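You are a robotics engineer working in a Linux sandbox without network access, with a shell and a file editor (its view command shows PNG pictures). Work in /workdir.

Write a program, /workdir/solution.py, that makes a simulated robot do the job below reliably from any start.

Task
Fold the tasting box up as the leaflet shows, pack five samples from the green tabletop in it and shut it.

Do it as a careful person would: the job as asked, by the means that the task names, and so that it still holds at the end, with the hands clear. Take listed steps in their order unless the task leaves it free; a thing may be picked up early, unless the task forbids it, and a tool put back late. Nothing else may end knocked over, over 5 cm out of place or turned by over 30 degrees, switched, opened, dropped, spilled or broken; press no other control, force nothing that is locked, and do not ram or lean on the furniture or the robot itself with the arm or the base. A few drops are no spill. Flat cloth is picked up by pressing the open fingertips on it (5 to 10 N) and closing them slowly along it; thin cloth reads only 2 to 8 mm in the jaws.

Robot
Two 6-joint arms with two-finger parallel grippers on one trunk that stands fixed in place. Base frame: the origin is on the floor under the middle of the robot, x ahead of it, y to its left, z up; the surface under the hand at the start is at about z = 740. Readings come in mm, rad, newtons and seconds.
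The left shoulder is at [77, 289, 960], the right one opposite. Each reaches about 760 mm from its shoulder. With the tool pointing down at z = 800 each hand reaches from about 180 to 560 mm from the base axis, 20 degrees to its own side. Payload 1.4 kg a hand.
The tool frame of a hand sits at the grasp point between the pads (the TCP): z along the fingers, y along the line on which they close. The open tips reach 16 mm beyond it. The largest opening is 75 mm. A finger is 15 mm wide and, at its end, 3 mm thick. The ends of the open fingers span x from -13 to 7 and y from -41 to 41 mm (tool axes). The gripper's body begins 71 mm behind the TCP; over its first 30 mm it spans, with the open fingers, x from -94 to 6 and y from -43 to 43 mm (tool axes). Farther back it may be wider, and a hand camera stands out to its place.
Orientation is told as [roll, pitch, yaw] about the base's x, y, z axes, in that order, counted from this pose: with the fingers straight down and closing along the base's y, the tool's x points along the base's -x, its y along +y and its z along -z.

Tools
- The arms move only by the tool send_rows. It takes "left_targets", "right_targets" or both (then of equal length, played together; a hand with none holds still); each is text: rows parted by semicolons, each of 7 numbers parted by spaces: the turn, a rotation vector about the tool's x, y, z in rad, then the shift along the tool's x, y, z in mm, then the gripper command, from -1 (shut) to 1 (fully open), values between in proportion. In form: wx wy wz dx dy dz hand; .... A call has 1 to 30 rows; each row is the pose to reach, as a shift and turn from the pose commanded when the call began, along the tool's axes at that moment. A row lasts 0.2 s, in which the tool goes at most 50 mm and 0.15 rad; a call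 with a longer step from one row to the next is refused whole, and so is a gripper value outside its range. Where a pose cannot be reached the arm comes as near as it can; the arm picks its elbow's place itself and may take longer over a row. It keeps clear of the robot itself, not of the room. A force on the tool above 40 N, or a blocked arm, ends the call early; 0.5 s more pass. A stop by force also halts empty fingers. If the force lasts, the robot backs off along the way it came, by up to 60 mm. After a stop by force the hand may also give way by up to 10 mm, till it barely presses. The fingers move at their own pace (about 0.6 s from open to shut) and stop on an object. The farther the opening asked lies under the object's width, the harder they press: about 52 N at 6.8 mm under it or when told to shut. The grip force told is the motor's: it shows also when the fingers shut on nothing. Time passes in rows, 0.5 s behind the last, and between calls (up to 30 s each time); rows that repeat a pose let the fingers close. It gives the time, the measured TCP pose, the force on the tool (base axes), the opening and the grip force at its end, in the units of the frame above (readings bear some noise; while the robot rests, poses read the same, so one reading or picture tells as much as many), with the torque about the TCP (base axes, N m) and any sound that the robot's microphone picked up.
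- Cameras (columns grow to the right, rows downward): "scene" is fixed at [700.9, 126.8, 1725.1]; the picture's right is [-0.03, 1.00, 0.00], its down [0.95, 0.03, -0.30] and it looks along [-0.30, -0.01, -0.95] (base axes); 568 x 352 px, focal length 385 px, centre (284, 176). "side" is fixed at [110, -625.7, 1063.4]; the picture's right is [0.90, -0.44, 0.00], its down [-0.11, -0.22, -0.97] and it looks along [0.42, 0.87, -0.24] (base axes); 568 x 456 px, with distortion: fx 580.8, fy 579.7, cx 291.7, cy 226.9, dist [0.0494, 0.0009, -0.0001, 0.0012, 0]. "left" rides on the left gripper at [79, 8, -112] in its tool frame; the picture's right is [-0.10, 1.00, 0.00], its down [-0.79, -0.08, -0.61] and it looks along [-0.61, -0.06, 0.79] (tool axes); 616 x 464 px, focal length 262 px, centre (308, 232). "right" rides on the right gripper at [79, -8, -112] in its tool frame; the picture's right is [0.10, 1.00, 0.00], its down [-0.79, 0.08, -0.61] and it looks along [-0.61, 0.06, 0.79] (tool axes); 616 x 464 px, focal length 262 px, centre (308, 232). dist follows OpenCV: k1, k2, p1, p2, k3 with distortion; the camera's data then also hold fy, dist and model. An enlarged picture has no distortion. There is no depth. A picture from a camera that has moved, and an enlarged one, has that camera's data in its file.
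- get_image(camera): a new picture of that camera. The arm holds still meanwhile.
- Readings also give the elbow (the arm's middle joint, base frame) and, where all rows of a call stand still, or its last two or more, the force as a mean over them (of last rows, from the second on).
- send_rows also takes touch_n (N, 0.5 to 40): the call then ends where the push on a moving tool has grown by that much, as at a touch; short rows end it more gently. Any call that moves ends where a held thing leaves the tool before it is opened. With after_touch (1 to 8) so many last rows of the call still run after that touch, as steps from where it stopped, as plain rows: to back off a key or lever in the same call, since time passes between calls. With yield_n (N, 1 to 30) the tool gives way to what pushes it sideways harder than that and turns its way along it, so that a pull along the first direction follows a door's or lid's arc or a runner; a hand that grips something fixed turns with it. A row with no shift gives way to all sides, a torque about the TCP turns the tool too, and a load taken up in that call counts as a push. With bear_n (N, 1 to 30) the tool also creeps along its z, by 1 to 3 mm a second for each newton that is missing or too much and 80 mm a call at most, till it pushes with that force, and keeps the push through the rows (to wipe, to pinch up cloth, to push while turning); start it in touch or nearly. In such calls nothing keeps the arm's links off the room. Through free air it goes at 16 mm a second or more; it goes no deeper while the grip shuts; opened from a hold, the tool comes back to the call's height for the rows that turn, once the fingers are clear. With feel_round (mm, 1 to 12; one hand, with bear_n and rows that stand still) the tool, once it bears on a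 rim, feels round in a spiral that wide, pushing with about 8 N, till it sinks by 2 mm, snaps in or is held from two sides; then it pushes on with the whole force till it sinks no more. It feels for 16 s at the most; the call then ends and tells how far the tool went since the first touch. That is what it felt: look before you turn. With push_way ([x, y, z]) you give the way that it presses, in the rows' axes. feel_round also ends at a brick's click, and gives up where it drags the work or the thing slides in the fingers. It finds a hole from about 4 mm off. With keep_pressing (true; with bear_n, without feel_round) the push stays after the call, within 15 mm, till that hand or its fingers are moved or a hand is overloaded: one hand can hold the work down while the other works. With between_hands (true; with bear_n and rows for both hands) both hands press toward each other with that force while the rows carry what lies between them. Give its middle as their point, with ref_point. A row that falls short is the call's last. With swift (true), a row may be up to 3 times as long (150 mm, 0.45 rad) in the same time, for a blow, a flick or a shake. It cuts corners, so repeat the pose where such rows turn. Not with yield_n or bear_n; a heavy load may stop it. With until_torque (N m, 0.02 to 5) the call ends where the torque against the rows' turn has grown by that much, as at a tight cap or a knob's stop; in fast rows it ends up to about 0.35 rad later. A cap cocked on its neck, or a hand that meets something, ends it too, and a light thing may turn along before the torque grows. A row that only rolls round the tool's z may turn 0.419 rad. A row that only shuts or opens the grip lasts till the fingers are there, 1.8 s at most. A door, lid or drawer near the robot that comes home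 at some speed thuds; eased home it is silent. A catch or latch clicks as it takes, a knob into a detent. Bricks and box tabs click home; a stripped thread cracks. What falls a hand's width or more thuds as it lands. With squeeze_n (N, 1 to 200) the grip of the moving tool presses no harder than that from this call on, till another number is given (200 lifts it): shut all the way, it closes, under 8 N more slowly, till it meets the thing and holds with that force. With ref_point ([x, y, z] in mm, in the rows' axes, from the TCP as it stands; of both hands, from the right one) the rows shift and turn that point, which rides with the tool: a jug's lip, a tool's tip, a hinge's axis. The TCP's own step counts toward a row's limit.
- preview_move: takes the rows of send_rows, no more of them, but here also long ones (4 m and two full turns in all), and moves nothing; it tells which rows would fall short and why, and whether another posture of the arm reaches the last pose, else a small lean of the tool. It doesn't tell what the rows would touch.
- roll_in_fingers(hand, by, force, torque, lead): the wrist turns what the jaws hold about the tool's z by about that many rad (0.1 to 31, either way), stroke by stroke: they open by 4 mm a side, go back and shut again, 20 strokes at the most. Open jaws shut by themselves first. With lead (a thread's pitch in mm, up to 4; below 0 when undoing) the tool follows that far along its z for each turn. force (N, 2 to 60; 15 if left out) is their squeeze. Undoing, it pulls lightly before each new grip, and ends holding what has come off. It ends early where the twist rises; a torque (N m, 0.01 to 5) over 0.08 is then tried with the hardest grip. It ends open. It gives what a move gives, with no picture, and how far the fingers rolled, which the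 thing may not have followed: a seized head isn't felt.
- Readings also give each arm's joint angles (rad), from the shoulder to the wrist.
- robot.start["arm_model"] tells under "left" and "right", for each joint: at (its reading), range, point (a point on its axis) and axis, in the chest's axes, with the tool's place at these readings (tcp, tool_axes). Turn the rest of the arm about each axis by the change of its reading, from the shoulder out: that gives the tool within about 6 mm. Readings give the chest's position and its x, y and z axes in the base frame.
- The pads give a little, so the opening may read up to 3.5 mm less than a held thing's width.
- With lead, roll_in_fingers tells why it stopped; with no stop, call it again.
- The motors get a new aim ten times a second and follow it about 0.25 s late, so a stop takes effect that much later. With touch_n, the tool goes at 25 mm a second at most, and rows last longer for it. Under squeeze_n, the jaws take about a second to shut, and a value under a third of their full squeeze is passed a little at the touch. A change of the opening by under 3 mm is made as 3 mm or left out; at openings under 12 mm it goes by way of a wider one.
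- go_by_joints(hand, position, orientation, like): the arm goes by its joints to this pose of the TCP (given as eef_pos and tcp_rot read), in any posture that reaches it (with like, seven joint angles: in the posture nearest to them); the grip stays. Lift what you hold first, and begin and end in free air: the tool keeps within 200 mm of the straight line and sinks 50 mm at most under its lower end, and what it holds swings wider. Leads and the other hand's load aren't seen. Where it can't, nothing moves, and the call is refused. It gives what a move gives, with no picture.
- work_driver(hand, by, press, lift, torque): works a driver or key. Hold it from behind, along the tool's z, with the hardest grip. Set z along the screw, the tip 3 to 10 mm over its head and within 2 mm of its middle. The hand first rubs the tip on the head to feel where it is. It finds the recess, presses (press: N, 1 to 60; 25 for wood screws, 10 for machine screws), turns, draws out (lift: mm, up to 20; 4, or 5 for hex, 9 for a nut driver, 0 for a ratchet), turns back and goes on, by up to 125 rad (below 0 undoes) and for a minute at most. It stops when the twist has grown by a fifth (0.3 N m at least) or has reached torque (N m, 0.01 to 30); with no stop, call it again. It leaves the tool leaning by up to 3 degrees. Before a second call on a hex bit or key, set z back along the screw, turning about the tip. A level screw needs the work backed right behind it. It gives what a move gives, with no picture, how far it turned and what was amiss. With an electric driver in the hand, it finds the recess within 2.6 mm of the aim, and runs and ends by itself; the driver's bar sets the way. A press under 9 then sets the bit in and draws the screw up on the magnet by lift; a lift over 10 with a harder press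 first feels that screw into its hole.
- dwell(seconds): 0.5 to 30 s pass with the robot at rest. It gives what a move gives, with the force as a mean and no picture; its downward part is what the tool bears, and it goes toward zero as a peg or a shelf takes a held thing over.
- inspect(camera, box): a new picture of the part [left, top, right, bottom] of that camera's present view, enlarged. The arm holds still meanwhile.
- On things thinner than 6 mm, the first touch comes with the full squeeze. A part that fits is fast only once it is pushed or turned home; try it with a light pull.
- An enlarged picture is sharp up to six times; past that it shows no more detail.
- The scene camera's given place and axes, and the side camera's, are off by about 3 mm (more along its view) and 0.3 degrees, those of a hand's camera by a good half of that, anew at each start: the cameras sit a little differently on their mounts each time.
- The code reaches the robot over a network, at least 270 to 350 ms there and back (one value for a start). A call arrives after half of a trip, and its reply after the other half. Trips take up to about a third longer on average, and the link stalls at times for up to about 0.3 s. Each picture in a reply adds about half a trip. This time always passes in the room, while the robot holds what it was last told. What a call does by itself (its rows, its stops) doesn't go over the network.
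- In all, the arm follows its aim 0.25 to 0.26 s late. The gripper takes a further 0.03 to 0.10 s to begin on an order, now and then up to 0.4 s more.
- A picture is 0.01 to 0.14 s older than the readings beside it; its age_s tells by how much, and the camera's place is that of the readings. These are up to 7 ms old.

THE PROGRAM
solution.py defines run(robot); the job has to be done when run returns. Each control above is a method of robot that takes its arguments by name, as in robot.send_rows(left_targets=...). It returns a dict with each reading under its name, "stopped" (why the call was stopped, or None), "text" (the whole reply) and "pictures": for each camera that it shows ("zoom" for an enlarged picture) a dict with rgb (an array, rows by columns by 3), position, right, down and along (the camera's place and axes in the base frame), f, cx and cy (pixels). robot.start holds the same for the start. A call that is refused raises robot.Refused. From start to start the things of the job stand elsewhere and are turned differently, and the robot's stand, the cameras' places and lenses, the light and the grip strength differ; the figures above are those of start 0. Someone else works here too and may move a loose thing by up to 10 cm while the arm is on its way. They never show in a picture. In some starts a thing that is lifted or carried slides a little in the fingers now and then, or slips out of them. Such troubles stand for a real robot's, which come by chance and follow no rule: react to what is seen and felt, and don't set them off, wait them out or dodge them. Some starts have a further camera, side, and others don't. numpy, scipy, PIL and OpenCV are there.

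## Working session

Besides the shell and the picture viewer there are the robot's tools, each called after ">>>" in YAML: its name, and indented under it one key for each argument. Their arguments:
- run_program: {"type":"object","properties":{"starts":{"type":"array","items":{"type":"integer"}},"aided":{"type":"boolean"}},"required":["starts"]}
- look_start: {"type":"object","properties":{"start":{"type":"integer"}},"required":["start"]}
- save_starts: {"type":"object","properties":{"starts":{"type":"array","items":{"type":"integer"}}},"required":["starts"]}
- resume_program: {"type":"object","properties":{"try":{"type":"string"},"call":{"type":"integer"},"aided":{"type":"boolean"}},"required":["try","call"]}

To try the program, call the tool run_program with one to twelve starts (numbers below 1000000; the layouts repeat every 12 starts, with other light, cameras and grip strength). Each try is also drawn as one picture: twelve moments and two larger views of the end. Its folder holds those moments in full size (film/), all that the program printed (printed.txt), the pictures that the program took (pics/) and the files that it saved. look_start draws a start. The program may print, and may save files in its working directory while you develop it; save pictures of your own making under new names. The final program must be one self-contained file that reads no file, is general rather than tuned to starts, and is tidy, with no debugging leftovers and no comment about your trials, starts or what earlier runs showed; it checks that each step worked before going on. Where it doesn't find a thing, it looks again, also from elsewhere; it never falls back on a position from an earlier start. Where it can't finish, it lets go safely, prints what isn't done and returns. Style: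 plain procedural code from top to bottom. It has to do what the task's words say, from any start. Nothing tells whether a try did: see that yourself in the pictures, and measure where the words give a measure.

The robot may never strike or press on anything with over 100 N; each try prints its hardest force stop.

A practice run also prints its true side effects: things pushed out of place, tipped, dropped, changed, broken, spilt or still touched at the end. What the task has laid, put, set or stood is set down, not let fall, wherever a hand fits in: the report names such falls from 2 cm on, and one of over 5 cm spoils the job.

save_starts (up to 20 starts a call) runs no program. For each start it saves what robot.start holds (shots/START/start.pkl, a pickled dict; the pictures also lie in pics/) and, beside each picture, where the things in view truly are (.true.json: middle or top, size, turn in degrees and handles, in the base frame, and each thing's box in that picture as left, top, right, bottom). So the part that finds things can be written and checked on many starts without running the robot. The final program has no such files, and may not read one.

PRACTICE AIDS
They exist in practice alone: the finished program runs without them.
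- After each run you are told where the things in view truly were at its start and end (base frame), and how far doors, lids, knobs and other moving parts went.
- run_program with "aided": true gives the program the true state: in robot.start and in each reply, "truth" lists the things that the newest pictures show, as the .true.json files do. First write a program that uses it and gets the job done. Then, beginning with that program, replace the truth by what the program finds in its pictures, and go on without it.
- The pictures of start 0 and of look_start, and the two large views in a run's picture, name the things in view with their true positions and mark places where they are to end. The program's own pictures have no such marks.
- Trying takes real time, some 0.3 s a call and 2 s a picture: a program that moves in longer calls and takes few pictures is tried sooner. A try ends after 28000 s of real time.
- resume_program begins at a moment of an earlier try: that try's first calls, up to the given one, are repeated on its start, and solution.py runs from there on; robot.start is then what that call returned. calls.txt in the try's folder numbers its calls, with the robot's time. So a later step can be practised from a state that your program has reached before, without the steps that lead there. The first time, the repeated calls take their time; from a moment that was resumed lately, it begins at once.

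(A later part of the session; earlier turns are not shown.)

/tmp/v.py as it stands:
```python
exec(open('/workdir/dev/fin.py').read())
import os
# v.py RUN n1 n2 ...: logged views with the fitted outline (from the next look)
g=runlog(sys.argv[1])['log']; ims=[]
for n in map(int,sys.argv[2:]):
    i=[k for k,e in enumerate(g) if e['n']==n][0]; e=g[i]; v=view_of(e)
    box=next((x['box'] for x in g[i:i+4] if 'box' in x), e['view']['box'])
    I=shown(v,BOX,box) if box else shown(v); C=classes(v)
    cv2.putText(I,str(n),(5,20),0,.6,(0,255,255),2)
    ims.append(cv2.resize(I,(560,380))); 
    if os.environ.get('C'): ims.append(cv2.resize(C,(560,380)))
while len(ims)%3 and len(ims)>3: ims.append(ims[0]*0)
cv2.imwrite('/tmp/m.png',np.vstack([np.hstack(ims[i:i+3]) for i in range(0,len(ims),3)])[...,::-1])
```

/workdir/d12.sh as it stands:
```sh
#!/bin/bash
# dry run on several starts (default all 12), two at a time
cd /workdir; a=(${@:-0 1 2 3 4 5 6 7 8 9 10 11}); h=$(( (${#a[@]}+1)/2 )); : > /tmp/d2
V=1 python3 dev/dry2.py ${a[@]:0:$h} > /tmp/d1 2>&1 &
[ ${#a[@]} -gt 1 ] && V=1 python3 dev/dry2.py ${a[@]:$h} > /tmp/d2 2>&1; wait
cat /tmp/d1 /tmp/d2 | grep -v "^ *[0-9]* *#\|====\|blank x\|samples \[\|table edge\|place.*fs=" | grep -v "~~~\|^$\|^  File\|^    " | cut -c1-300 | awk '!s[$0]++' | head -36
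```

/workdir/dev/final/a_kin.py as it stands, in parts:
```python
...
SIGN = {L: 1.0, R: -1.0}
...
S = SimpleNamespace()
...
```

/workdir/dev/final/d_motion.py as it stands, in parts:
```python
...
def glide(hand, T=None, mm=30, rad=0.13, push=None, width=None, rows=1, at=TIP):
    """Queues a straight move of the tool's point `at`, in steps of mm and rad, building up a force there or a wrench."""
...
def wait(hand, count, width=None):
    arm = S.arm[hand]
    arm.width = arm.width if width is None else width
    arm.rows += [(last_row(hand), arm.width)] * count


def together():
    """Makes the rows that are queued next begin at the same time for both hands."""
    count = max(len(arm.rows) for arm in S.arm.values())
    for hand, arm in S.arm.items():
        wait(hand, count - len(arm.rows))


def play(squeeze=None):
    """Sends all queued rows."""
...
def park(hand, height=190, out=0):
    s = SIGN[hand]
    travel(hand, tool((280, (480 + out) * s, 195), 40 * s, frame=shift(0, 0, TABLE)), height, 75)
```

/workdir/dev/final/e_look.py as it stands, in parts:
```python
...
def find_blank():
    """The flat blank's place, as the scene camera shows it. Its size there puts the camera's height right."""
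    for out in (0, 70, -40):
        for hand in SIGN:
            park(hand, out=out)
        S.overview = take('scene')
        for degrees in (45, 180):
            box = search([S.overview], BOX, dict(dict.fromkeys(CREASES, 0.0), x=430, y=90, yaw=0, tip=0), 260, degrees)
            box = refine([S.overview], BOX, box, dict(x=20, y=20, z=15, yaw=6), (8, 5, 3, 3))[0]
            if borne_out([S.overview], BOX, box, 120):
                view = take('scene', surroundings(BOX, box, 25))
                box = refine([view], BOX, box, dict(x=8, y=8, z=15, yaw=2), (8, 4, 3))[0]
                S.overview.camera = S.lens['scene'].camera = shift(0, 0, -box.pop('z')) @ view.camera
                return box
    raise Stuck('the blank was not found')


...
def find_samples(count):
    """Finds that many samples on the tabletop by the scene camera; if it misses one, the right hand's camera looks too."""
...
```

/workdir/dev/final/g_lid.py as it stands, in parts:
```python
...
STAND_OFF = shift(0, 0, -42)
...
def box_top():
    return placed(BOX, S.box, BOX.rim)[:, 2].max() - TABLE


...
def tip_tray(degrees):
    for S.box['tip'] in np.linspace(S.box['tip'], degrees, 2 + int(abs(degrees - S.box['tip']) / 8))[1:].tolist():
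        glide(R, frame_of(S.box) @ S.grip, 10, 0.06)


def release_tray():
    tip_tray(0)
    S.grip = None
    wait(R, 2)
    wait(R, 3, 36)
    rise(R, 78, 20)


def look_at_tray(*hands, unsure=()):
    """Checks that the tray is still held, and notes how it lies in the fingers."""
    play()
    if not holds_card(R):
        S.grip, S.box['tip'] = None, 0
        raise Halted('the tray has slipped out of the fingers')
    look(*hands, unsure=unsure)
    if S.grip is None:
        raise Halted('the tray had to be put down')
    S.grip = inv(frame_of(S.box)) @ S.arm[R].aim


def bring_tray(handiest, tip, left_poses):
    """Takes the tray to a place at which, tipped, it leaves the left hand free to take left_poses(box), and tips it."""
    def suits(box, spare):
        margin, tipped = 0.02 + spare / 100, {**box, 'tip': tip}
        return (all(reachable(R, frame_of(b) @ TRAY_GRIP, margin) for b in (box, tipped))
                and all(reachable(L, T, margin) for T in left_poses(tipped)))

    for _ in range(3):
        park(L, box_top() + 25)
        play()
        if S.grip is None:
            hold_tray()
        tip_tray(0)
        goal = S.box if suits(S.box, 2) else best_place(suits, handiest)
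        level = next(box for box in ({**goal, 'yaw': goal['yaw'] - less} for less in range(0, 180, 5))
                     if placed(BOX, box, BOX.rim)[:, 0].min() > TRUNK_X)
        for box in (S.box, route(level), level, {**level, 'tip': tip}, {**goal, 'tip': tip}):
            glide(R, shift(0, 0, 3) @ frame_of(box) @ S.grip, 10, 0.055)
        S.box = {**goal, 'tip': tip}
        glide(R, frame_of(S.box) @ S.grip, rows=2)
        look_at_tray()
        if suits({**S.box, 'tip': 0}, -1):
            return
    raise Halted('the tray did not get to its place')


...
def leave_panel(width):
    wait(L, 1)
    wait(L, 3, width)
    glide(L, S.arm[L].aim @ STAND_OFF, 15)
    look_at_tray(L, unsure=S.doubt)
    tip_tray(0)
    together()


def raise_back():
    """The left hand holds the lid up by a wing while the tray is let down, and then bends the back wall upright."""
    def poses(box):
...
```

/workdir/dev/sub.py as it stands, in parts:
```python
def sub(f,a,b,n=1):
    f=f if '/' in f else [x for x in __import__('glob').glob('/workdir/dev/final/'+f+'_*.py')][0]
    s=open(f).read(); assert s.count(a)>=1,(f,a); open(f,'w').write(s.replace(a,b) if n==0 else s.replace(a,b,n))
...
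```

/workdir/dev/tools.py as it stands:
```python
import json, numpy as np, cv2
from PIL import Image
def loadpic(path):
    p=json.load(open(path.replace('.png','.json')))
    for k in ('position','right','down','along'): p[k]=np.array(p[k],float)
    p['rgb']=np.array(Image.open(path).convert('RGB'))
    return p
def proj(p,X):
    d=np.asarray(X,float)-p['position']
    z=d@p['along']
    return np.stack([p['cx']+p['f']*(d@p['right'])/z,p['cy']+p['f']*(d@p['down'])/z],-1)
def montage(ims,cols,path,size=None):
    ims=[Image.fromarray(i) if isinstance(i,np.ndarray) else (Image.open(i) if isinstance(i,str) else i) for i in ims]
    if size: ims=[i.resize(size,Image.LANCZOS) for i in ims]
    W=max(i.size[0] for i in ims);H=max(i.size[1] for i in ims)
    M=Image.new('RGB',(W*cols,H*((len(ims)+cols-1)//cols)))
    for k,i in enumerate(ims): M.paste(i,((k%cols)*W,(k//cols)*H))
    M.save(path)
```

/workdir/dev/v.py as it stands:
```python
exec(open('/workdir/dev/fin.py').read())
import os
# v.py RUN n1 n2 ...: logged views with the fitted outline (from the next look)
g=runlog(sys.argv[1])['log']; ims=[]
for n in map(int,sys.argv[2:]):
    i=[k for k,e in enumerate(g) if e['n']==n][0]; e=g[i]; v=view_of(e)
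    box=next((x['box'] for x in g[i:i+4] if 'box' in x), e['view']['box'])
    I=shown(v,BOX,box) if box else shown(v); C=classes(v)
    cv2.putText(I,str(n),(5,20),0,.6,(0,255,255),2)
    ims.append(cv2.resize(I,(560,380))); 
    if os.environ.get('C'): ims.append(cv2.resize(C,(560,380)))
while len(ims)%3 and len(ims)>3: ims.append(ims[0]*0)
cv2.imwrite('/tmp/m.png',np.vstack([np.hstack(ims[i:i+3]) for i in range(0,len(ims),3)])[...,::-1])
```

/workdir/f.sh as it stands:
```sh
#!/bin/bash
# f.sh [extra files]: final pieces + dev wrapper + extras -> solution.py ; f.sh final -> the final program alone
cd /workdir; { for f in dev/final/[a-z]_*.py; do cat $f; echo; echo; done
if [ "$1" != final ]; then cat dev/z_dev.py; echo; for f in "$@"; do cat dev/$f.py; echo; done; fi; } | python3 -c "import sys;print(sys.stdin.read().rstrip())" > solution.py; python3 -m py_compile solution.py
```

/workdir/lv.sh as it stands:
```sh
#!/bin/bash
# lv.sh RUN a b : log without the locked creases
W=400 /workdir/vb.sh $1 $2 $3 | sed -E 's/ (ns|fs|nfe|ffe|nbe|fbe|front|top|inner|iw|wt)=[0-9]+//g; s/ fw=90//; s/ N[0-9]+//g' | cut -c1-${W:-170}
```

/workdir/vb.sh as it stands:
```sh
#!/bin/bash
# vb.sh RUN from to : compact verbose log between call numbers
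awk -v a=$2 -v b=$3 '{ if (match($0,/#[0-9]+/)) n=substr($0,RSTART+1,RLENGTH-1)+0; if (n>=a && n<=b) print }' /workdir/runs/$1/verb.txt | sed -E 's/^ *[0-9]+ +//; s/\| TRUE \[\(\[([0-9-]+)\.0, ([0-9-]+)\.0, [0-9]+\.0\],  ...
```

```bash
cd /workdir; cat dev/final/h_pack.py; cat dev/z_dev.py
```

```text
# ---------------------------------------------------------------- packing

SLOTS = (62, 33, 4, -25, -54)


def points_around(sample):
    """The outlines of everything else on the table."""
    box = placed(BOX, S.box, BOX.rim)
    return np.vstack([S.fixtures, box[box[:, 2] < TABLE + 60, :2]]
                     + [placed(SAMPLE, other, SAMPLE.rim)[:, :2] for other in S.samples if other is not sample])


def across(frame, u, v, z, lean):
    """The right hand's jaws across a sample that lies along the frame's v."""
    return tool((u, v, z), 90, (-lean, -22), frame=frame)


def plan_grasp(sample, others, spare=0):
    """The hand's pose, its opening and the fingertips' height for picking this sample up, or None if it can't be."""
    frame = frame_of({**sample, 'yaw': (sample['yaw'] + 135) % 180 - 135})
    u, v, _ = apply(inv(frame), np.c_[others, 0 * others[:, 0]]).T
    gaps = np.array([(s * u)[(np.abs(v) < 24) & (s * u > 0)].min(initial=99) - 12.5 for s in (NEAR, FAR)])
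    near, far = np.clip((gaps - 7) / 2, 4, 15)
    for lean in sorted(range(spare - 14, 15 - spare, 2), key=abs) if gaps.min() > 11 + spare else ():
        z = max(8, 5.5 + (25 + near + far) / 2 * np.sin(np.radians(abs(lean))))
        if all(reachable(R, across(frame, (far - near) / 2, 0, z + up, lean), 0.07) for up in (0, 60)):
            return across(frame, (far - near) / 2, 0, z, lean), 25 + near + far, z
    return None


def look_at_sample(sample):
    """Sets the sample's place right by the right hand's camera."""
    view = take(R)
    near = search([view], SAMPLE, sample, 16, 12)
    found = refine([view], SAMPLE, near, dict(x=8, y=8, yaw=8), (10, 6, 4, 3))[0]
    if not borne_out([view], SAMPLE, found, 12):
        S.samples = []
        raise Halted('the sample is not where it was')
    sample.update(found)


def drag(sample):
    """Presses the shut fingers on a sample that is too far off or too crowded, and draws it to a free place."""
    def on_top(place, z, lean):
        return tool((place['x'], place['y'], z), np.degrees(bearing) - 90, -lean * np.array([np.cos(bearing), np.sin(bearing)]),
                    frame=shift(0, 0, TABLE))

    def moved(mm, turn):
        return {**sample, 'x': sample['x'] - mm * np.cos(bearing + turn), 'y': sample['y'] - mm * np.sin(bearing + turn)}

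    def room(place):
        return tree.query(placed(SAMPLE, place, SAMPLE.rim[::2])[:, :2])[0].min()

    others = points_around(sample)
    tree, bearing = cKDTree(others), np.arctan2(sample['y'] - arm_base(R)[1], sample['x'] - arm_base(R)[0])
    least = min(8, room(sample) - 1)
    goal = next((moved(mm, turn) for mm in range(30, 260, 15) for turn in np.radians((0, 20, -20, 45, -45, 90, -90, 135, -135, 180))
                 if within_table([moved(mm, turn)[key] for key in 'xy']) > 50 and plan_grasp(moved(mm, turn), others, 6)
                 and all(room(moved(part, turn)) > least for part in range(10, mm + 15, 10))), None)
    if goal is None:
        raise Halted('there is no free way for a sample')
    lean = next((lean for lean in sorted(range(-30, 60, 2), key=abs)
                 if all(reachable(R, on_top(place, z, lean), 0.05) for place in (sample, goal) for z in (22, 60))), 60)
    travel(R, on_top(sample, 50, lean), 70, 0)
    look_at_sample(sample)
    glide(R, on_top(sample, 36, lean), 10)
    settle(R)
    glide(R, on_top(sample, 24, lean), 3)
    glide(R, push=-7 * Z, rows=3)
    ahead = on_top(goal, 24, lean)[:3, 3] - S.arm[R].aim[:3, 3]
    glide(R, on_top(goal, 24, lean), 7, push=4 * ahead / np.linalg.norm(ahead) - 7 * Z)
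    wait(R, 2)
    glide(R, rows=2)
    rise(R, 70, 15)
    S.samples = []


def holds_sample():
    play()
    return 17 < opening(R) < 31


def put_in(z):
    """Lowers the sample into the freest of the five places in the tray, and lets go. Tells whether it was held till then."""
    slot = max(SLOTS, key=lambda u: min([28] + [abs(u - taken) for taken in S.packed]))
    lean = lean_to_reach(R, lambda lean: across(frame_of(S.box), slot, 2, 80, lean), slot // 12)
    travel(R, across(frame_of(S.box), slot - 8, 2, 78, lean), 78)
    if not holds_sample():
        return False
    look(R)
    lean = lean_to_reach(R, lambda lean: across(frame_of(S.box), slot, 2, 80, lean), slot // 12)
    travel(R, across(frame_of(S.box), slot - 8, 2, 72, lean), 72)
    settle(R)
    glide(R, across(frame_of(S.box), slot - 8, 2, 32, lean), 14)
    if not holds_sample():
        return False
    glide(R, across(frame_of(S.box), slot - 8, 2, z + 4, lean), 5)
    glide(R, across(frame_of(S.box), slot, 2, z + 4, lean), 4)
    wait(R, 1)
    wait(R, 3, 31)
    S.packed.append(slot)
    return True


def pack_one():
    if not S.samples:
        park(R, 80)
        find_samples(5 - len(S.packed))
    S.doubt = ()
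    sample = min(S.samples, key=lambda s: (plan_grasp(s, points_around(s)) is None, s['x']))
    plan = plan_grasp(sample, points_around(sample))
    if plan:
        travel(R, shift(0, 0, 45) @ plan[0], 78, plan[1])
        look_at_sample(sample)
        plan = plan_grasp(sample, points_around(sample), -4)
    if not plan:
        return drag(sample)
    T, width, z = plan
    glide(R, shift(0, 0, 28) @ T, 12, width=width)
    settle(R)
    glide(R, T, 7)
    wait(R, 1)
    wait(R, 6, 0)
    play(25)
    S.samples.remove(sample)
    if not (holds_sample() and put_in(z)):
        print('A sample was missed or has slipped; looking again')
        wait(R, 3, width)
        S.samples = []
    rise(R, 78, 20)
    play(200)


def pack_samples():
    S.samples = []
    persist('packing the samples', lambda: len(S.packed) == 5, pack_one, 16)


# ---------------------------------------------------------------- step 8: shutting the lid

def outside(name, r, **angles):
    """The point on the outer face of the lid or flap, r from its crease, and the way into it, in the box's frame."""
    frame = inv(frame_of(S.box)) @ panel_frames({**S.box, **angles})[name]
    return apply(frame, PANELS[name][1] + (0, r, -CARD / 2)), frame[:3, 2]


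def behind_lid(back, lid, off=0, farther=0):
    """The left hand with its upper fingertip on the lid, or that far off it, and the way in which it pushes."""
    r, lean = (np.interp(back + lid, (55, 100, 125, 145, 165), table) for table in ((60, 54, 52, 50, 47), (57, 53, 52, 49, 43)))
    point, inward = outside('lid', r + farther, back=back, lid=lid)
    return tool(point - off * inward, 0, (-12, lean), fingertip(-1, 64)), way(*inward)


def push_lid(back, lid, force, rows=4):
    T, inward = behind_lid(back, lid)
    glide(L, T, push=force * inward, rows=rows, at=fingertip(-1, 64))


def poke(point, force=(0, 0, 0), mm=20, rows=1):
    """The right hand's shut fingers go to this point from the front."""
    glide(R, tool(point, 0, (-10, -45)), mm, push=way(*force), rows=rows)


def swing_lid():
    """The left hand pushes the back wall up and the lid over, against the right hand at the front wall."""
    back, lid = S.box['back'], S.box['lid']
    travel(R, tool((0, -105, 60), 0, (-10, -45)), 78, 0)
    travel(L, behind_lid(back, lid, 50, 60)[0], 130, 64)
    if look(L, R) > 15:
        raise Halted('the box has moved')
    glide(L, behind_lid(back, lid, 18, 50)[0])
    glide(L, behind_lid(back, lid, 12)[0], 15)
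    poke((0, -92, 25))
    settle(L)
    settle(R)
    poke((0, -80, 25), mm=4)
    together()
    for b, l, force in ((58, 15, 1.5), (72, 18, 2), (90, 20, 3), (91, 35, 3.5), (91, 48, 3.5)):
        if b + l > back + lid:
            push_lid(max(b, back), max(l, lid), force)
    together()
    for stop in ((0, -105, 45), (0, -130, 120)):
        poke(stop)


def curl_flap(rest):
    """The right fingers come down on the flap round the lid's crease, curl it under and lead it into the tray."""
    def on_flap(lid, flap, force, rows=2):
        point, inward = outside('flap', 30, back=90, lid=lid, flap=flap)
        poke(point, force * inward, 10, rows)

    poke((0, -85, 180))
    on_flap(35, rest, 0)
    settle(R)
    for lid in (45, 55, 65):
        on_flap(lid, rest, 0.5)
    for flap in np.linspace(rest, 104, 6)[1:]:
        on_flap(66, flap, 1 + 0.07 * (flap - rest))
    together()
    for lid in (70, 74):
        on_flap(lid, 105, 4.5, 4)
        push_lid(91, lid, 4)
        together()


def tuck_flap():
    """While the left hand bears on the lid, the right one pushes the flap's edge off the front wall and inside it."""
    push_lid(91, 80, 4)
    together()
    poke((0, -85, 64))
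    settle(R)
    poke((0, -70, 61), mm=4)
    for v, force in ((-66, 4), (-63, 6)):
        poke((0, v, 61), (0, force, 0), rows=2)
        wait(R, 2)
    together()
    push_lid(91, 83, 4)
    together()
    poke((0, -85, 66), rows=3)
    poke((0, -130, 105))
    together()
    glide(L, rows=2)
    glide(L, S.arm[L].aim @ shift(0, 0, -60), 15)


def press_seam():
    """Presses the lid down till the fingertips rest on the front wall as well. Tells whether it went down."""
    def at(z):
        return tool((0, -65, z), 90, (-lean, 0))

    lean = lean_to_reach(R, lambda lean: tool((0, -65, 105), 90, (-lean, 0)))
    travel(R, at(100), 100, 0)
    settle(R)
    for z, force in ((72, 0), (54, 5)):
        glide(R, at(z), 4, push=-force * Z)
        wait(R, 3)
        play()
        down = tip_height(here(R)) < z + 7
        if not down:
            break
    glide(R, rows=2)
    rise(R, 110, 15)
    return down


def work_on_lid():
    S.doubt, S.set['lid'] = ('back', 'lid'), False
    if S.box['back'] + S.box['lid'] < 155:
        swing_lid()
        curl_flap(S.box['flap'])
    rest, S.box = S.box['flap'], {**S.box, 'back': 88, 'lid': 84, 'flap': 88}
    tuck_flap()
    park(L, 130)
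    look(unsure=S.doubt)
    if S.box['back'] + S.box['lid'] < 155:
        S.box['flap'] = min(rest, 56)
    elif press_seam():
        S.set['lid'], S.box['lid'] = True, 90
    park(R, 110)
    look(unsure=('lid',))


def shut_lid():
    persist('shutting the lid', lambda: S.set.get('lid') and S.box['lid'] > 78, work_on_lid)
# ================================================================ DEV ONLY
import pickle, copy, time, glob, os, traceback
np.set_printoptions(precision=1, suppress=True, linewidth=200)
LOG, SNAP, VERB = [], [], []
def say(*a):
    VERB.append('%4.0f ' % S.reply['t'] + ' '.join(map(str, a)))
def fmt(b):
    return ' '.join('%s=%.0f' % (''.join(w[0] for w in k.split()) if ' ' in k else k, v) for k, v in b.items() if abs(v) > 0.5 or k in PLACE)
def state():
    return copy.deepcopy({k: v for k, v in vars(S).items() if k not in ('robot', 'reply', 'overview')})
class Spy:
    def __init__(s, robot): s.r, s.n, s.start, s.Refused = robot, 0, robot.start, robot.Refused
    def __getattr__(s, name):
        def call(**k):
            r = getattr(s.r, name)(**k); s.n += 1
            LOG.append(dict(n=s.n, call=name, r={a: b for a, b in r.items() if a not in ('pictures', 'text')},
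                            arm={h: (a.command.copy(), a.aim.copy(), a.slip.copy(), a.push.copy()) for h, a in S.arm.items()}))
            if r.get('pictures'): S.__dict__['_pic'] = list(r['pictures'].values())[0]
            extra = {a: r[a] for a in r if a not in s.start and 'mean' not in a and 'allow' not in a and 'so far' not in a and a not in ('truth', 'taken') and 'times;' not in a}
            if extra or r.get('stopped'): say('#%d' % s.n, name, 'STOP %s' % r['stopped'] if r.get('stopped') else '', extra)
            return r
        return call
def wrap(name, after=None, before=None):
    if name not in globals(): return
    f = globals()[name]
    def g(*a, **k):
        if before: before(*a, **k)
        r = f(*a, **k)
        if after: after(r, *a, **k)
        return r
    globals()[name] = g
def _took(v, camera, *a, **k):
    p = S.__dict__.pop('_pic')
    if not DRY: LOG[-1]['view'] = dict(cam=camera, png=cv2.imencode('.png', p['rgb'])[1], pic={a: b for a, b in p.items() if a != 'rgb'}, camera=v.camera, cast=S.lens[camera].cast,
                           clear=np.packbits(v.clear > 0), box=dict(getattr(S, 'box', {})))
    v.n = S.robot.n
wrap('take', _took)
def _fitted(r, hand, sightings):
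    LOG[-1]['sightings'] = (hand, list(sightings), r)
wrap('fit_errors', _fitted)
def _calibrated(r, hand):
    e = [x for x in LOG if 'sightings' in x][-1]['sightings']
    say('cal', hand, r, len(e[1]), e[2][1]); say('   ', e[2][0])
wrap('calibrate', _calibrated)
def _looked(r, *hands, **k):
    LOG[-1]['box'] = dict(S.box)
    say('#%d' % S.robot.n, 'look', *[h[0] for h in hands], 'moved %.0f:' % r, fmt(S.box), truth())
wrap('look', _looked)
def truth():
    t = S.reply.get('truth') or []
    s = ' '.join('%s=%.0f' % (''.join(w[0] for w in x['name'][12:].replace('left', 'near').replace('right', 'far').split()), x['now']) for x in t if abs(x.get('now', 0)) > 1)
    if 'pack' in STEP: s = str([(*[int(c) for c in x['centre']], int(x['yaw'])) for x in t if x['name'] == 'sample'])
    return '| TRUE %s %s' % ([(x['centre'], x['yaw'], x.get('tilt')) for x in t if x['name'] == 'tasting box'], s) if t else ''
def where(h):
    B = frame_of(S.box); a = apply(inv(B) @ here(h), TIP)
    return '%s%s e%s F%s w%.1f N%.0f' % (h[0], a.round().astype(int), (a - apply(inv(B) @ S.arm[h].aim, TIP)).round().astype(int), np.round(S.reply[h + '_wrist_force']).astype(int), opening(h), S.reply[h + '_grasp_force'])
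def _play(*a, **k):
    global _hands
    _hands = [h for h in SIGN if S.arm[h].rows]
def _played(r, *a, **k):
    import sys
    f = sys._getframe(2)
    while f.f_code.co_name in ('g', 'dwell', 'take', 'look'): f = f.f_back
    if _hands and hasattr(S, 'set') and f.f_code.co_name not in ('calibrate', 'find_blank'): say('  #%d' % S.robot.n, f.f_code.co_name, *[where(h) for h in _hands], truth())
wrap('play', _played, _play)
wrap('look_at_sample', lambda r, a: say('#%d' % S.robot.n, 'sample', [round(a[k]) for k in PLACE], truth()))
wrap('find_samples', lambda r, *a: say('samples', [[round(a[k]) for k in PLACE] for a in S.samples]))
wrap('find_blank', lambda r: say('blank', fmt(r)))
wrap('best_place', lambda r, *a: say('place', fmt(r), 'room %.0f' % room_around(r)))
wrap('survey', lambda r, v: say('table edge', S.table[:, 0, 0].min(), 'left', S.table[:, 0, 1].max()))
_glide = glide
def glide(hand, T=None, *a, **k):
    try: return _glide(hand, T, *a, **k)
    except Halted:
        import sys
        f = sys._getframe(1); A = S.arm[hand].aim if T is None else T
        say('UNREACHABLE', hand, f.f_code.co_name, f.f_lineno, f.f_back.f_code.co_name, f.f_back.f_lineno, apply(A, TIP).round(), joints_for(hand, A)); raise
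def dump():
    pickle.dump(dict(log=LOG, snap=SNAP), open('log.pkl', 'wb')); open('verb.txt', 'w').write('\n'.join(VERB) + '\n')
DRY = False
def checkpoint(tag):
    play(); SNAP.append(dict(tag=tag, n=S.robot.n, t=S.reply['t'], state=state())); say('==== #%d' % S.robot.n, tag)
def restore(robot):
    """in a resumed try: the state saved by an earlier try at this very moment"""
    key = (round(robot.start['t'], 1), robot.start['left_eef_pos'], robot.start['right_eef_pos'])
    for f in sorted(glob.glob('/workdir/runs/*/snaps.pkl'), reverse=True):
        for c in pickle.load(open(f, 'rb')):
            if abs(c['t'] - key[0]) < 4 and np.abs(np.subtract(c['at'], key[1:])).max() < 1.5:
                vars(S).update({'locked': {}, **c['state']}); S.robot, S.reply = Spy(robot), robot.start; S.robot.n = c['n']
                print('restored', f.split('/')[-2], c['tag']); return c['tag']
    raise Exception('no checkpoint at %s' % (key,))
FIRST, LAST, STEP = None, None, ''
def run(robot):
    global STEP
    t0 = time.time(); steps_ = [f.__name__ for _, f in STEPS]; times = []
    try:
        if robot.start['t'] > 1: k = steps_.index(restore(robot))
        else: begin(Spy(robot)); note_lenses(robot.start['pictures']); k = 0
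        for STEP in steps_[k:]:
            if STEP != steps_[0]: checkpoint(STEP); SNAP[-1]['at'] = (S.reply['left_eef_pos'], S.reply['right_eef_pos']); times.append('%s#%d' % (''.join(w[0] for w in STEP.split('_')), S.robot.n))
            if STEP == LAST: break
            if STEP == 'raise_back_wall' and not S.locked: S.locked = {'front': 90, 'top': 83, 'inner': 97, **{name: 90 for s in END for name in (side(s), ear(s, -1))}}; S.box.update(S.locked)
            do(globals().get('dry_' + STEP) if DRY and 'dry_' + STEP in globals() else globals()[STEP])
        else: STEP = 'END'
        play(); print('reached', STEP, *times, 'wall %.0f' % (time.time() - t0))
    except Stuck as why:
        print('STUCK in', STEP, why, *times); say('STUCK', why); let_go()
    except Exception:
        print('CRASH in', STEP, *times, traceback.format_exc()[-700:])
    finally:
        if not DRY: dump(); pickle.dump([c for c in SNAP if 'at' in c], open('snaps.pkl', 'wb'))
def dry_get_ready():
    S.box, S.set, S.doubt, S.locked, S.packed = find_blank(), {}, (), {}, []; survey(S.overview); find_samples(5)
```

```bash
cd /workdir; ls runs | tail -8; W=260 ./lv.sh 060_start19 305 345 | tail -40; cat dev/final/c_vision.py
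```

```text
056_start17
056_start19
056_start20
057_start19
058_start19
059_start19
060_start19
closing_ok.py
#305 look moved 4: back=41 lid=-1 nw=1 fw=92 x=423 y=159 yaw=61 tip=29 |439,154,61 bw=40
#307 look_at_tray l[-127 207 146] e[-1 0 0] F[4 -4 4] w62 r[-42 -73 13] e[1 -4 -2] F[-13 -7 1] w8.4 |441,153,60 lf=-8
#309 look l moved 2: back=43 lid=-1 fw=91 x=422 y=157 yaw=60 tip=29 |438,152,60 lf=-8
#310 settle l[-128 219 131] e[-2 0 0] F[4 -4 2] w62 |438,152,60 lf=-8
#311 pinch l[-124 187 102] e[-1 -1 0] F[-1 -2 3] w2 |438,152,60 lf=-8
#312 fold_panel l[-64 180 112] e[0 1 0] F[4 -3 3] w2 |436,152,61 nlw=149 lf=-22
#314 look_at_tray l[-93 194 157] e[1 -2 1] F[0 1 -4] w30 |443,147,60 nlw=89
#318 let_go r[-38 -66 75] e[2 4 -3] F[-2 -1 -4] w35.6 |426,160,62 bw=38
#319 look_at_tray l[212 290 195] e[3 6 0] F[0 0 2] w74.6 r[-622 -190 192] e[1 3 -3] F[4 -4 0] w74.4 |426,160,62 flw=90 bw=38 nlw=89
#320 look l moved 5: back=39 lid=-1 nw=91 fw=92 x=419 y=161 yaw=62 |426,160,62 flw=90 bw=38 nlw=89
#321 look moved 0: back=40 lid=-1 nw=91 fw=93 x=418 y=161 yaw=62 |426,160,62 flw=90 bw=38 nlw=89
#322 bring_tray l[218 279 194] e[3 6 -1] F[-1 -1 2] w74.6 |426,160,62 flw=90 bw=38 nlw=89
#323 hold_tray r[-41 -59 71] e[1 14 -3] F[-9 -7 1] w35.6 |426,160,62 bw=38
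#325 look r moved 1: back=40 lid=-1 flap=5 nw=91 fw=93 x=417 y=161 yaw=61 |426,160,62 bw=38
#326 settle r[-41 -60 68] e[1 13 -6] F[8 7 -1] w35.6 |426,160,62 bw=38
#327 settle r[-47 -75 73] e[-5 -2 -1] F[-7 -5 0] w35.6 |426,160,62 bw=38
#328 settle r[-42 -72 77] e[0 1 3] F[-8 -8 0] w35.6 |426,160,62 bw=38
#329 settle r[-41 -73 75] e[1 0 1] F[-9 -8 0] w35.6 |426,160,62 bw=38
#330 pinch r[-39 -73 16] e[3 0 2] F[2 0 5] w8.4 |428,160,62 bw=38
place back=40 lid=-1 flap=5 nw=91 fw=93 x=420 y=60 yaw=0 room 2
#331 look_at_tray r[-39 -69 20] e[3 4 6] F[-4 -4 3] w8.4 |430,63,2 bw=38
#332 look moved 5: back=40 lid=-1 flap=2 nw=92 fw=93 x=421 y=65 yaw=1 |430,63,2 bw=38
#333 look_at_tray l[38 269 158] e[-3 1 1] F[1 1 2] w61.6 r[-40 -73 20] e[4 4 6] F[-3 -5 3] w8.4 |431,63,2
#335 look l moved 1: back=38 lid=-1 flap=10 nw=92 fw=91 x=422 y=65 yaw=1 |431,63,2
#336 settle l[39 268 158] e[-1 0 3] F[7 4 0] w61.6 |431,63,2
#337 settle l[39 269 158] e[-1 1 3] F[1 2 2] w61.6 |431,63,2
#338 settle l[40 269 151] e[-1 1 -4] F[0 2 3] w61.6 |432,63,2 flw=90
#339 settle l[41 268 154] e[0 0 -1] F[-8 -3 -3] w61.6 |432,63,2 flw=90
#340 pinch l[53 239 124] e[1 -2 -2] F[-1 1 2] w2 |432,62,1 lf=10 flw=90
#341 fold_panel l[54 222 121] e[1 -1 -4] F[-6 5 -1] w2 |433,60,1 lf=101 flw=90 l=2
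#343 look_at_tray l[46 235 168] e[5 -1 -1] F[-1 -2 -4] w30 |433,65,1 lf=51 flw=90
#345 look l moved 3: back=38 lid=-1 flap=53 nw=92 fw=93 x=424 y=68 yaw=1 |433,65,1 lf=51 flw=90
# ---------------------------------------------------------------- pictures

def ramp(x, low, high):
    return np.clip((x - low) / (high - low), 0, 1)


def log_colours(rgb):
    rgb = cv2.GaussianBlur(rgb.astype(np.float32), (0, 0), 0.8) + 4
    return np.log(rgb[..., :2] / rgb[..., 1:]), rgb.max(2)


def colour_cast(rgb):
    """The colour that this camera gives to grey: the point from which green, card and wood fan out."""
    colours, brightness = log_colours(rgb)
    counts = np.histogram2d(*colours[brightness > 50].T, bins=200, range=[(-1, 1)] * 2)[0]
    a, b = np.meshgrid(*[np.linspace(-0.6, 0.6, 121)] * 2, indexing='ij')
    hue, depth = np.degrees(np.arctan2(b, a)), np.hypot(a, b)
    fan = np.exp(-((a - 0.03) ** 2 + (b - 0.03) ** 2) / 0.003) - 0.5 * ((hue > 145) | (hue < 5)) * ramp(depth, 0.03, 0.1)
    for way, low, high in ((122, 0.12, 0.35), (59, 0.22, 0.55), (30, 0.25, 0.6)):
        fan += np.exp(-(depth * np.radians(hue - way) / 0.04) ** 2) * (depth > low) * (depth < high)
    score = cv2.filter2D(np.sqrt(counts), -1, fan, borderType=cv2.BORDER_CONSTANT)[60:140, 60:140]
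    return (np.array(np.unravel_index(score.argmax(), score.shape)) - 39.5) / 100


def camera_pose(picture):
    turn = Rotation.from_matrix(np.c_[picture['right'], picture['down'], picture['along']]).as_matrix()
    return pose(turn, picture['position'])


def make_view(picture, cast):
    """A picture with its camera's pose, and how much each pixel looks like card, tabletop and wood."""
    rgb, f, centre = picture['rgb'], picture['f'], np.array([picture['cx'], picture['cy']]) - 0.5
    if picture.get('dist') is not None:
        lens, plain = (np.array([[f, 0, centre[0]], [0, fy, centre[1]], [0, 0, 1]]) for fy in (picture['fy'], f))
        rgb = cv2.undistort(rgb, lens, np.array(picture['dist'], float), None, plain)
    colours, brightness = log_colours(rgb)
    colours -= cast.astype(np.float32)
    hue = np.degrees(np.arctan2(colours[..., 1], colours[..., 0]))
    depth = np.linalg.norm(colours, axis=2)

    def like(a, b, c, d, least):
        return ramp(hue, a, b) * ramp(hue, d, c) * ramp(depth, least, 2 * least) * ramp(brightness, 22, 45)

    return SimpleNamespace(camera=camera_pose(picture), f=f, centre=centre, colours=colours, clear=np.ones_like(depth),
                           card=like(40, 48, 82, 94, 0.08), green=like(86, 98, 150, 170, 0.045),
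                           wood=like(8, 16, 36, 44, 0.1))


def project(view, points):
    """Pixels of points in the base frame; those behind the camera fall far outside the picture."""
    p = apply(inv(view.camera), points)
    return np.where(p[..., 2:] > 5, view.centre + view.f * p[..., :2] / np.maximum(p[..., 2:], 5), -9999.0)


def on_plane(view, pixels, z):
    """The points at this height over the table that these pixels show."""
    rays = np.c_[(pixels - view.centre) / view.f, np.ones(len(pixels))] @ view.camera[:3, :3].T
    return view.camera[:3, 3] + rays * (TABLE + z - view.camera[2, 3]) / np.minimum(rays[:, 2:], -1e-3)


def blank_out(view, parts, margin):
    """Takes the pixels that these convex parts cover out of the view."""
    mask = np.zeros(view.card.shape, np.uint8)
    for part in parts:
        pixels = project(view, part)
        if pixels.min() > -9000:
            cv2.fillConvexPoly(mask, cv2.convexHull(np.clip(pixels, -9000, 9000).astype(np.int32)), 1)
    clear = ndimage.distance_transform_edt(mask == 0) > margin if mask.any() else 1
    for image in (view.card, view.green, view.wood, view.clear):
        image *= clear


def values(image, pixels):
    return ndimage.map_coordinates(image, [pixels[..., 1], pixels[..., 0]], order=1)


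def silhouette(view, shape, thing, scale=2):
    mask = np.zeros([int(scale * n) for n in view.card.shape], np.uint8)
    frames = shape.frames(thing)
    for part, outline in shape.layers:
        p = apply(inv(view.camera) @ frames[shape.names[part]], outline)
        if p[:, 2].min() < 10:
            cut = []
            for a, b in zip(p, np.roll(p, -1, 0)):
                cut += [a] * bool(a[2] >= 10)
                if (a[2] >= 10) != (b[2] >= 10):
                    cut.append(a + (b - a) * (10 - a[2]) / (b[2] - a[2]))
            p = np.array(cut)
        if len(p):
            pixels = (view.centre + view.f * p[:, :2] / p[:, 2:] + 0.5) * scale - 0.5
            cv2.fillPoly(mask, [np.round(pixels * 8).astype(np.int32)], 1, shift=3)
    return mask


def outline_points(view, shape, thing):
    """The shape's rim points that lie on its outline in this view, their pixels and their outward directions."""
    rim = shape.rim
    pixels = project(view, placed(shape, thing, rim))
    along = project(view, placed(shape, thing, rim[:, :4] + np.c_[0 * rim[:, 0], rim[:, 4:]])) - pixels
    length = np.linalg.norm(along, axis=1)
    normals = along[:, ::-1] * (1, -1) / np.maximum(length, 1e-6)[:, None]
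    probes = pixels[:, None] + np.array([-4, -1.5, 1.5, 3, 5, -3, -5])[:, None] * normals[:, None]
    covered = values(silhouette(view, shape, thing), (probes + 0.5) * 2 - 0.5) > 0
    plus = covered[:, :2].all(1) & ~covered[:, 2:5].any(1)
    minus = covered[:, 2:4].all(1) & ~covered[:, [1, 5, 6]].any(1)
    in_picture = ((pixels > 6) & (pixels < np.array(view.card.shape[::-1]) - 7)).all(1)
    keep = (plus | minus) & in_picture & (length > 0.1)
    return rim[keep], pixels[keep], (normals * np.where(plus, 1, -1)[:, None])[keep]


def find_edges(view, shape, thing, reach):
    """For points of the outline: where the thing meets the ground, within `reach` pixels across the outline."""
    rim, pixels, normals = outline_points(view, shape, thing)
    offsets = np.arange(-reach - 4, reach + 4.1, 0.5)
    lines = pixels[:, None] + offsets[:, None] * normals[:, None]
    within = ndimage.uniform_filter1d(values(shape.is_thing(view), lines), 5, axis=1)[:, 2:-14]
    beyond = ndimage.uniform_filter1d(values(shape.is_ground(view), lines), 5, axis=1)[:, 14:-2]
    score = within * beyond * (1 - 0.3 * np.abs(offsets[8:-8]) / reach)
    score = ndimage.gaussian_filter1d(score, 2, axis=1)
    best, rows = score.argmax(1), np.arange(len(rim))[:, None]
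    window = lines[rows, best[:, None] + np.arange(17)]
    colours = np.stack([values(view.colours[..., k], window) for k in (0, 1)], -1)
    inner, outer = colours[:, :3].mean(1, keepdims=True), colours[:, -3:].mean(1, keepdims=True)
    share = np.clip(((colours - outer) * (inner - outer)).sum(2) / (((inner - outer) ** 2).sum(2) + 1e-6), 0, 1)
    edge = offsets[best + 8] + (share.sum(1) - 8.5) / 2
    found = score.max(1, initial=0) > 0.35
    return rim[found], normals[found], (pixels + edge[:, None] * normals)[found]


def refine(views, shape, thing, spread, reaches=(16, 10, 6, 4, 3)):
    """Fits the entries of `thing` named in `spread` (how far each may be off) to its outline. Also their covariance."""
    names, thing = list(spread), dict(thing)
    prior, weights = np.array([thing.get(name, 0.0) for name in names]), 1 / np.array(list(spread.values())) ** 2
    x = prior.copy()
    for reach in reaches:
        edges = [find_edges(view, shape, thing, reach) for view in views]

        def misses(x):
            guess = {**thing, **dict(zip(names, x))}
            return np.concatenate([((project(view, placed(shape, guess, rim)) - goals) * normals).sum(1)
                                   for view, (rim, normals, goals) in zip(views, edges)])

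        miss = misses(x)
        J = np.array([(misses(x + 0.01 * step) - miss) / 0.01 for step in np.eye(len(x))]).T
        change = np.zeros(len(x))
        for scale in np.geomspace(reach, max(0.7, reach / 5), 6):
            w = 0.25 / (1 + ((miss + J @ change) / scale) ** 2) ** 2
            information = J.T @ (w[:, None] * J) + np.diag(weights)
            change = -np.linalg.solve(information, J.T @ (w * miss) + weights * (x - prior))
        x = x + change
        thing.update(zip(names, x.tolist()))
    return thing, np.linalg.inv(information)


def agreement(views, shape, thing):
    """How many points of the outline the pictures bear out, and how many they contradict."""
    good = bad = 0
    for view in views:
        rim, pixels, normals = outline_points(view, shape, thing)
        own, ground = shape.is_thing(view), shape.is_ground(view)
        across = normals * np.clip(3.5 * view.f / apply(inv(view.camera), placed(shape, thing, rim))[:, 2:], 3.5, 8)
        within, beyond = pixels - across, pixels + across
        good += ((values(own, within) > 0.5) & (values(ground, beyond) > 0.5)).sum()
        bad += np.maximum(values(ground, within) > 0.5, 0.4 * (values(view.card, beyond) > 0.5) * (shape is BOX)).sum()
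    return int(good), int(bad)


def search(views, shape, thing, mm, degrees):
    """The place within that distance and turn at which the thing covers most of its colour and least of the ground."""
    evidence = [ndimage.uniform_filter(shape.is_thing(view) - 1.5 * shape.is_ground(view), 5) for view in views]
    thing = dict(thing)
    while True:
        count = int(np.clip(mm / 12, 4, 20))
        grid = np.stack(np.meshgrid(*[np.linspace(-mm, mm, 2 * count + 1)] * 2, [0]), -1).reshape(-1, 3)
        best = []
        for yaw in thing['yaw'] + np.linspace(-degrees, degrees, 2 * int(np.clip(degrees / 6, 3, 30)) + 1):
            points = placed(shape, {**thing, 'yaw': yaw}, shape.inside)[None] + grid[:, None]
            score = sum(values(e, project(view, points)).sum(1) for view, e in zip(views, evidence))
            score -= np.linalg.norm(grid, axis=1) / 50 + abs(yaw - thing['yaw']) / 20
            best.append((score.max(), yaw, *grid[score.argmax()]))
        _, thing['yaw'], dx, dy, _ = max(best)
        thing['x'] += dx
        thing['y'] += dy
        if mm < 25:
            return thing
        mm, degrees = 20, 6


def scan(views, box, name):
    """The angle of this crease (for the front wall, of its three creases) at which the box fits the pictures best."""
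    evidence = [cv2.resize(view.card - view.green - view.wood, None, fx=0.5, fy=0.5, interpolation=cv2.INTER_AREA)
                for view in views]

    def score(angles):
        masks = [silhouette(view, BOX, {**box, **angles}, 0.5) for view in views]
        covered = sum((e[:len(m), :m.shape[1]] * m).sum() for e, m in zip(evidence, masks))
        return covered - abs(angles[name] - box.get(name, 0)) / 2

    shapes = [shape for shape in FRONT_SHAPES if (shape['inner'] > 30) == (box['inner'] > 30)]
    return max(shapes if name == 'front' else [{name: angle} for angle in range(0, 101, 5)], key=score)
```

```bash
cd /workdir; cat dev/fin.py | head -40; python3 dev/v.py 060_start19 315 316 317
```

```text
# loads the final program's pieces into the caller's namespace, plus offline helpers
import glob,pickle,json,sys,time
for f in sorted(glob.glob('/workdir/dev/final/[a-z]_*.py')): exec(compile(open(f).read(),f,'exec'))
exec(open('/workdir/dev/tools.py').read())
np.set_printoptions(precision=2,suppress=True,linewidth=200)
def shot(n):
    s=pickle.load(open(f'/workdir/shots/{n}/start.pkl','rb'))
    tr=[x for f in glob.glob(f'/workdir/shots/{n}/pics/*.true.json') for x in (lambda j:j if isinstance(j,list) else j.get('things',j))(json.load(open(f)))]
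    b=[x for x in tr if x['name']=='tasting box'][0]
    return s,dict(x=b['centre'][0],y=b['centre'][1],yaw=b['yaw']),sorted({(*x['centre'][:2],x['yaw']) for x in tr if x['name']=='sample'})
def draw(rgb,view,shape,thing,k=1):
    I=cv2.resize(rgb,None,fx=k,fy=k,interpolation=cv2.INTER_CUBIC)
    for p in outline_points(view,shape,thing)[1]: cv2.circle(I,tuple(int(round(((c+.5)*k-.5)*8)) for c in p),6,(0,0,255),-1,cv2.LINE_AA,3)
    for p in find_edges(view,shape,thing,3)[2]: cv2.circle(I,tuple(int(round(((c+.5)*k-.5)*8)) for c in p),5,(255,0,0),-1,cv2.LINE_AA,3)
    return I
def classes(v): return (np.dstack([v.card,v.green+v.card*.8,v.wood]).clip(0,1)*255).astype(np.uint8)
def runlog(name): return pickle.load(open(glob.glob(f'/workdir/runs/{name}*/log.pkl')[0],'rb'))
def view_of(e):
    d=e['view']; rgb=cv2.imdecode(d['png'],1); v=make_view(dict(d['pic'],rgb=rgb),d['cast']); v.camera=d['camera']
    c=np.unpackbits(d['clear'])[:v.card.size].reshape(v.card.shape)
    for im in (v.card,v.green,v.wood,v.clear): im*=c
    v.rgb=rgb; return v
def shown(v,shape=None,thing=None):
    I=v.rgb.copy(); I[cv2.morphologyEx(v.clear.astype(np.uint8),cv2.MORPH_GRADIENT,np.ones((2,2)))>0]=(255,0,255)
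    return draw(I,v,shape,thing) if shape else I
```

View /tmp/m.png

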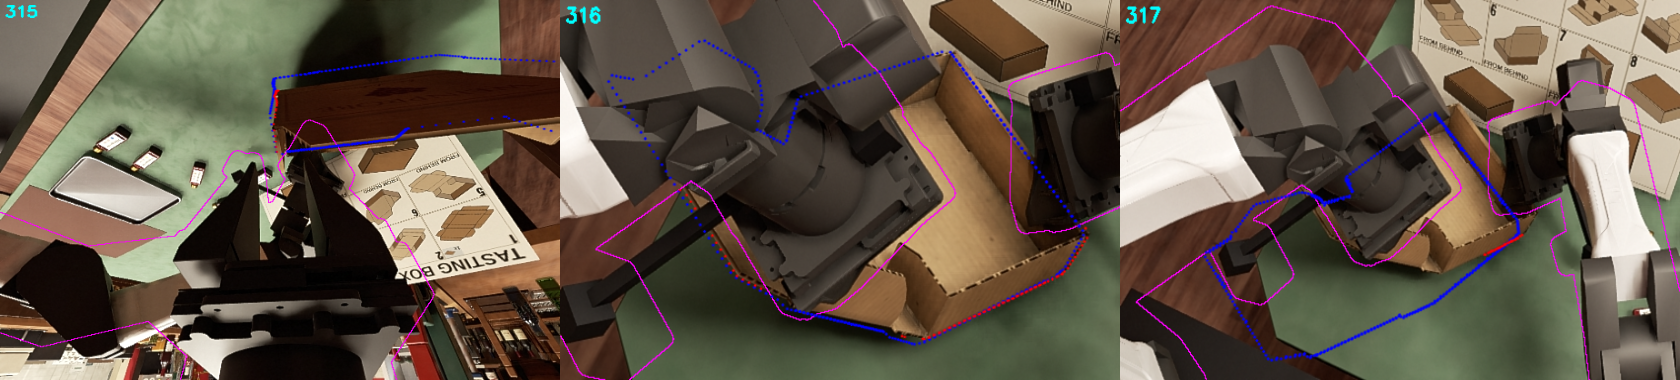

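```bash
cd /workdir; cat > /tmp/e.py <<'EOF'
exec(open('dev/sub.py').read())
sub('g', """    glide(L, S.arm[L].aim @ STAND_OFF, 15)
    look_at_tray(L, unsure=S.doubt)
    tip_tray(0)
    together()
""", """    glide(L, S.arm[L].aim @ STAND_OFF, 15)
    wait(L, 1)
    together()
    tip_tray(0)
    together()
    park(L, box_top() + 25)
    look_at_tray(unsure=S.doubt)
""")
sub('g', """    park(R)
    find_samples(5)
""", """    for hand in SIGN:
        park(hand)
    find_samples(5)
""")
sub('g', """        park(L, box_top() + 25)
        play()
        if S.grip is None:
""", """        if S.grip is None:
            park(L, box_top() + 25)
            play()
""")
sub('g', """    park(L, box_top() + 25)
    release_tray()""", """    release_tray()""")
EOF
python3 /tmp/e.py; grep -n "def bring_tray" -A26 dev/final/g_lid.py; cat dev/sub.py
```

```text
64:def bring_tray(handiest, tip, left_poses):
65-    """Takes the tray to a place at which, tipped, it leaves the left hand free to take left_poses(box), and tips it."""
66-    def suits(box, spare):
67-        margin, tipped = 0.02 + spare / 100, {**box, 'tip': tip}
68-        return (all(reachable(R, frame_of(b) @ TRAY_GRIP, margin) for b in (box, tipped))
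69-                and all(reachable(L, T, margin) for T in left_poses(tipped)))
70-
71-    for _ in range(3):
72-        if S.grip is None:
73-            park(L, box_top() + 25)
74-            play()
75-            hold_tray()
76-        tip_tray(0)
77-        goal = S.box if suits(S.box, 2) else best_place(suits, handiest)
78-        level = next(box for box in ({**goal, 'yaw': goal['yaw'] - less} for less in range(0, 180, 5))
79-                     if placed(BOX, box, BOX.rim)[:, 0].min() > TRUNK_X)
80-        for box in (S.box, route(level), level, {**level, 'tip': tip}, {**goal, 'tip': tip}):
81-            glide(R, shift(0, 0, 3) @ frame_of(box) @ S.grip, 10, 0.055)
82-        S.box = {**goal, 'tip': tip}
83-        glide(R, frame_of(S.box) @ S.grip, rows=2)
84-        look_at_tray()
85-        if suits({**S.box, 'tip': 0}, -1):
86-            return
87-    raise Halted('the tray did not get to its place')
88-
89-
90-def take_panel(name):
def sub(f,a,b,n=1):
    f=f if '/' in f else [x for x in __import__('glob').glob('/workdir/dev/final/'+f+'_*.py')][0]
    s=open(f).read(); assert s.count(a)>=1,(f,a); open(f,'w').write(s.replace(a,b) if n==0 else s.replace(a,b,n))
def redef(f,name,new):
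    """replaces the top-level function `name` by the text `new`"""
    import re
    f=f if '/' in f else [x for x in __import__('glob').glob('/workdir/dev/final/'+f+'_*.py')][0]
    s=open(f).read(); i=s.index('def %s('%name) if s.startswith('def %s('%name) else s.index('\ndef %s('%name)+1
    m=re.search(r'\n\n\n\S',s[i:]); j=i+m.start()+3 if m else len(s)
    open(f,'w').write((s[:i]+(new.strip('\n')+'\n\n\n' if new else '')+s[j:]).rstrip('\n')+'\n')
```

```bash
cd /workdir; ./f.sh && ./d12.sh 1 4 9 2>&1 | tail -20; grep -n "^FIRST" solution.py; tail -3 solution.py
```

```text
reached END rs#4 tei#87 ff#118 rbw#134 fwaf#154 ps#188 sl#225 wall 26
== start 1 time 705 calls 241 pics 5 cpu 26 {}
 108 place ns=80 x=395 y=170 yaw=0 room 27
== start 4 time 713 calls 241 pics 5 cpu 26 {}
== start 9 time 705 calls 241 pics 5 cpu 26 {}
 106 place ns=80 x=395 y=160 yaw=0 room 81
2056:FIRST, LAST, STEP = None, None, ''
        if not DRY: dump(); pickle.dump([c for c in SNAP if 'at' in c], open('snaps.pkl', 'wb'))
def dry_get_ready():
    S.box, S.set, S.doubt, S.locked, S.packed = find_blank(), {}, (), {}, []; survey(S.overview); find_samples(5)
```

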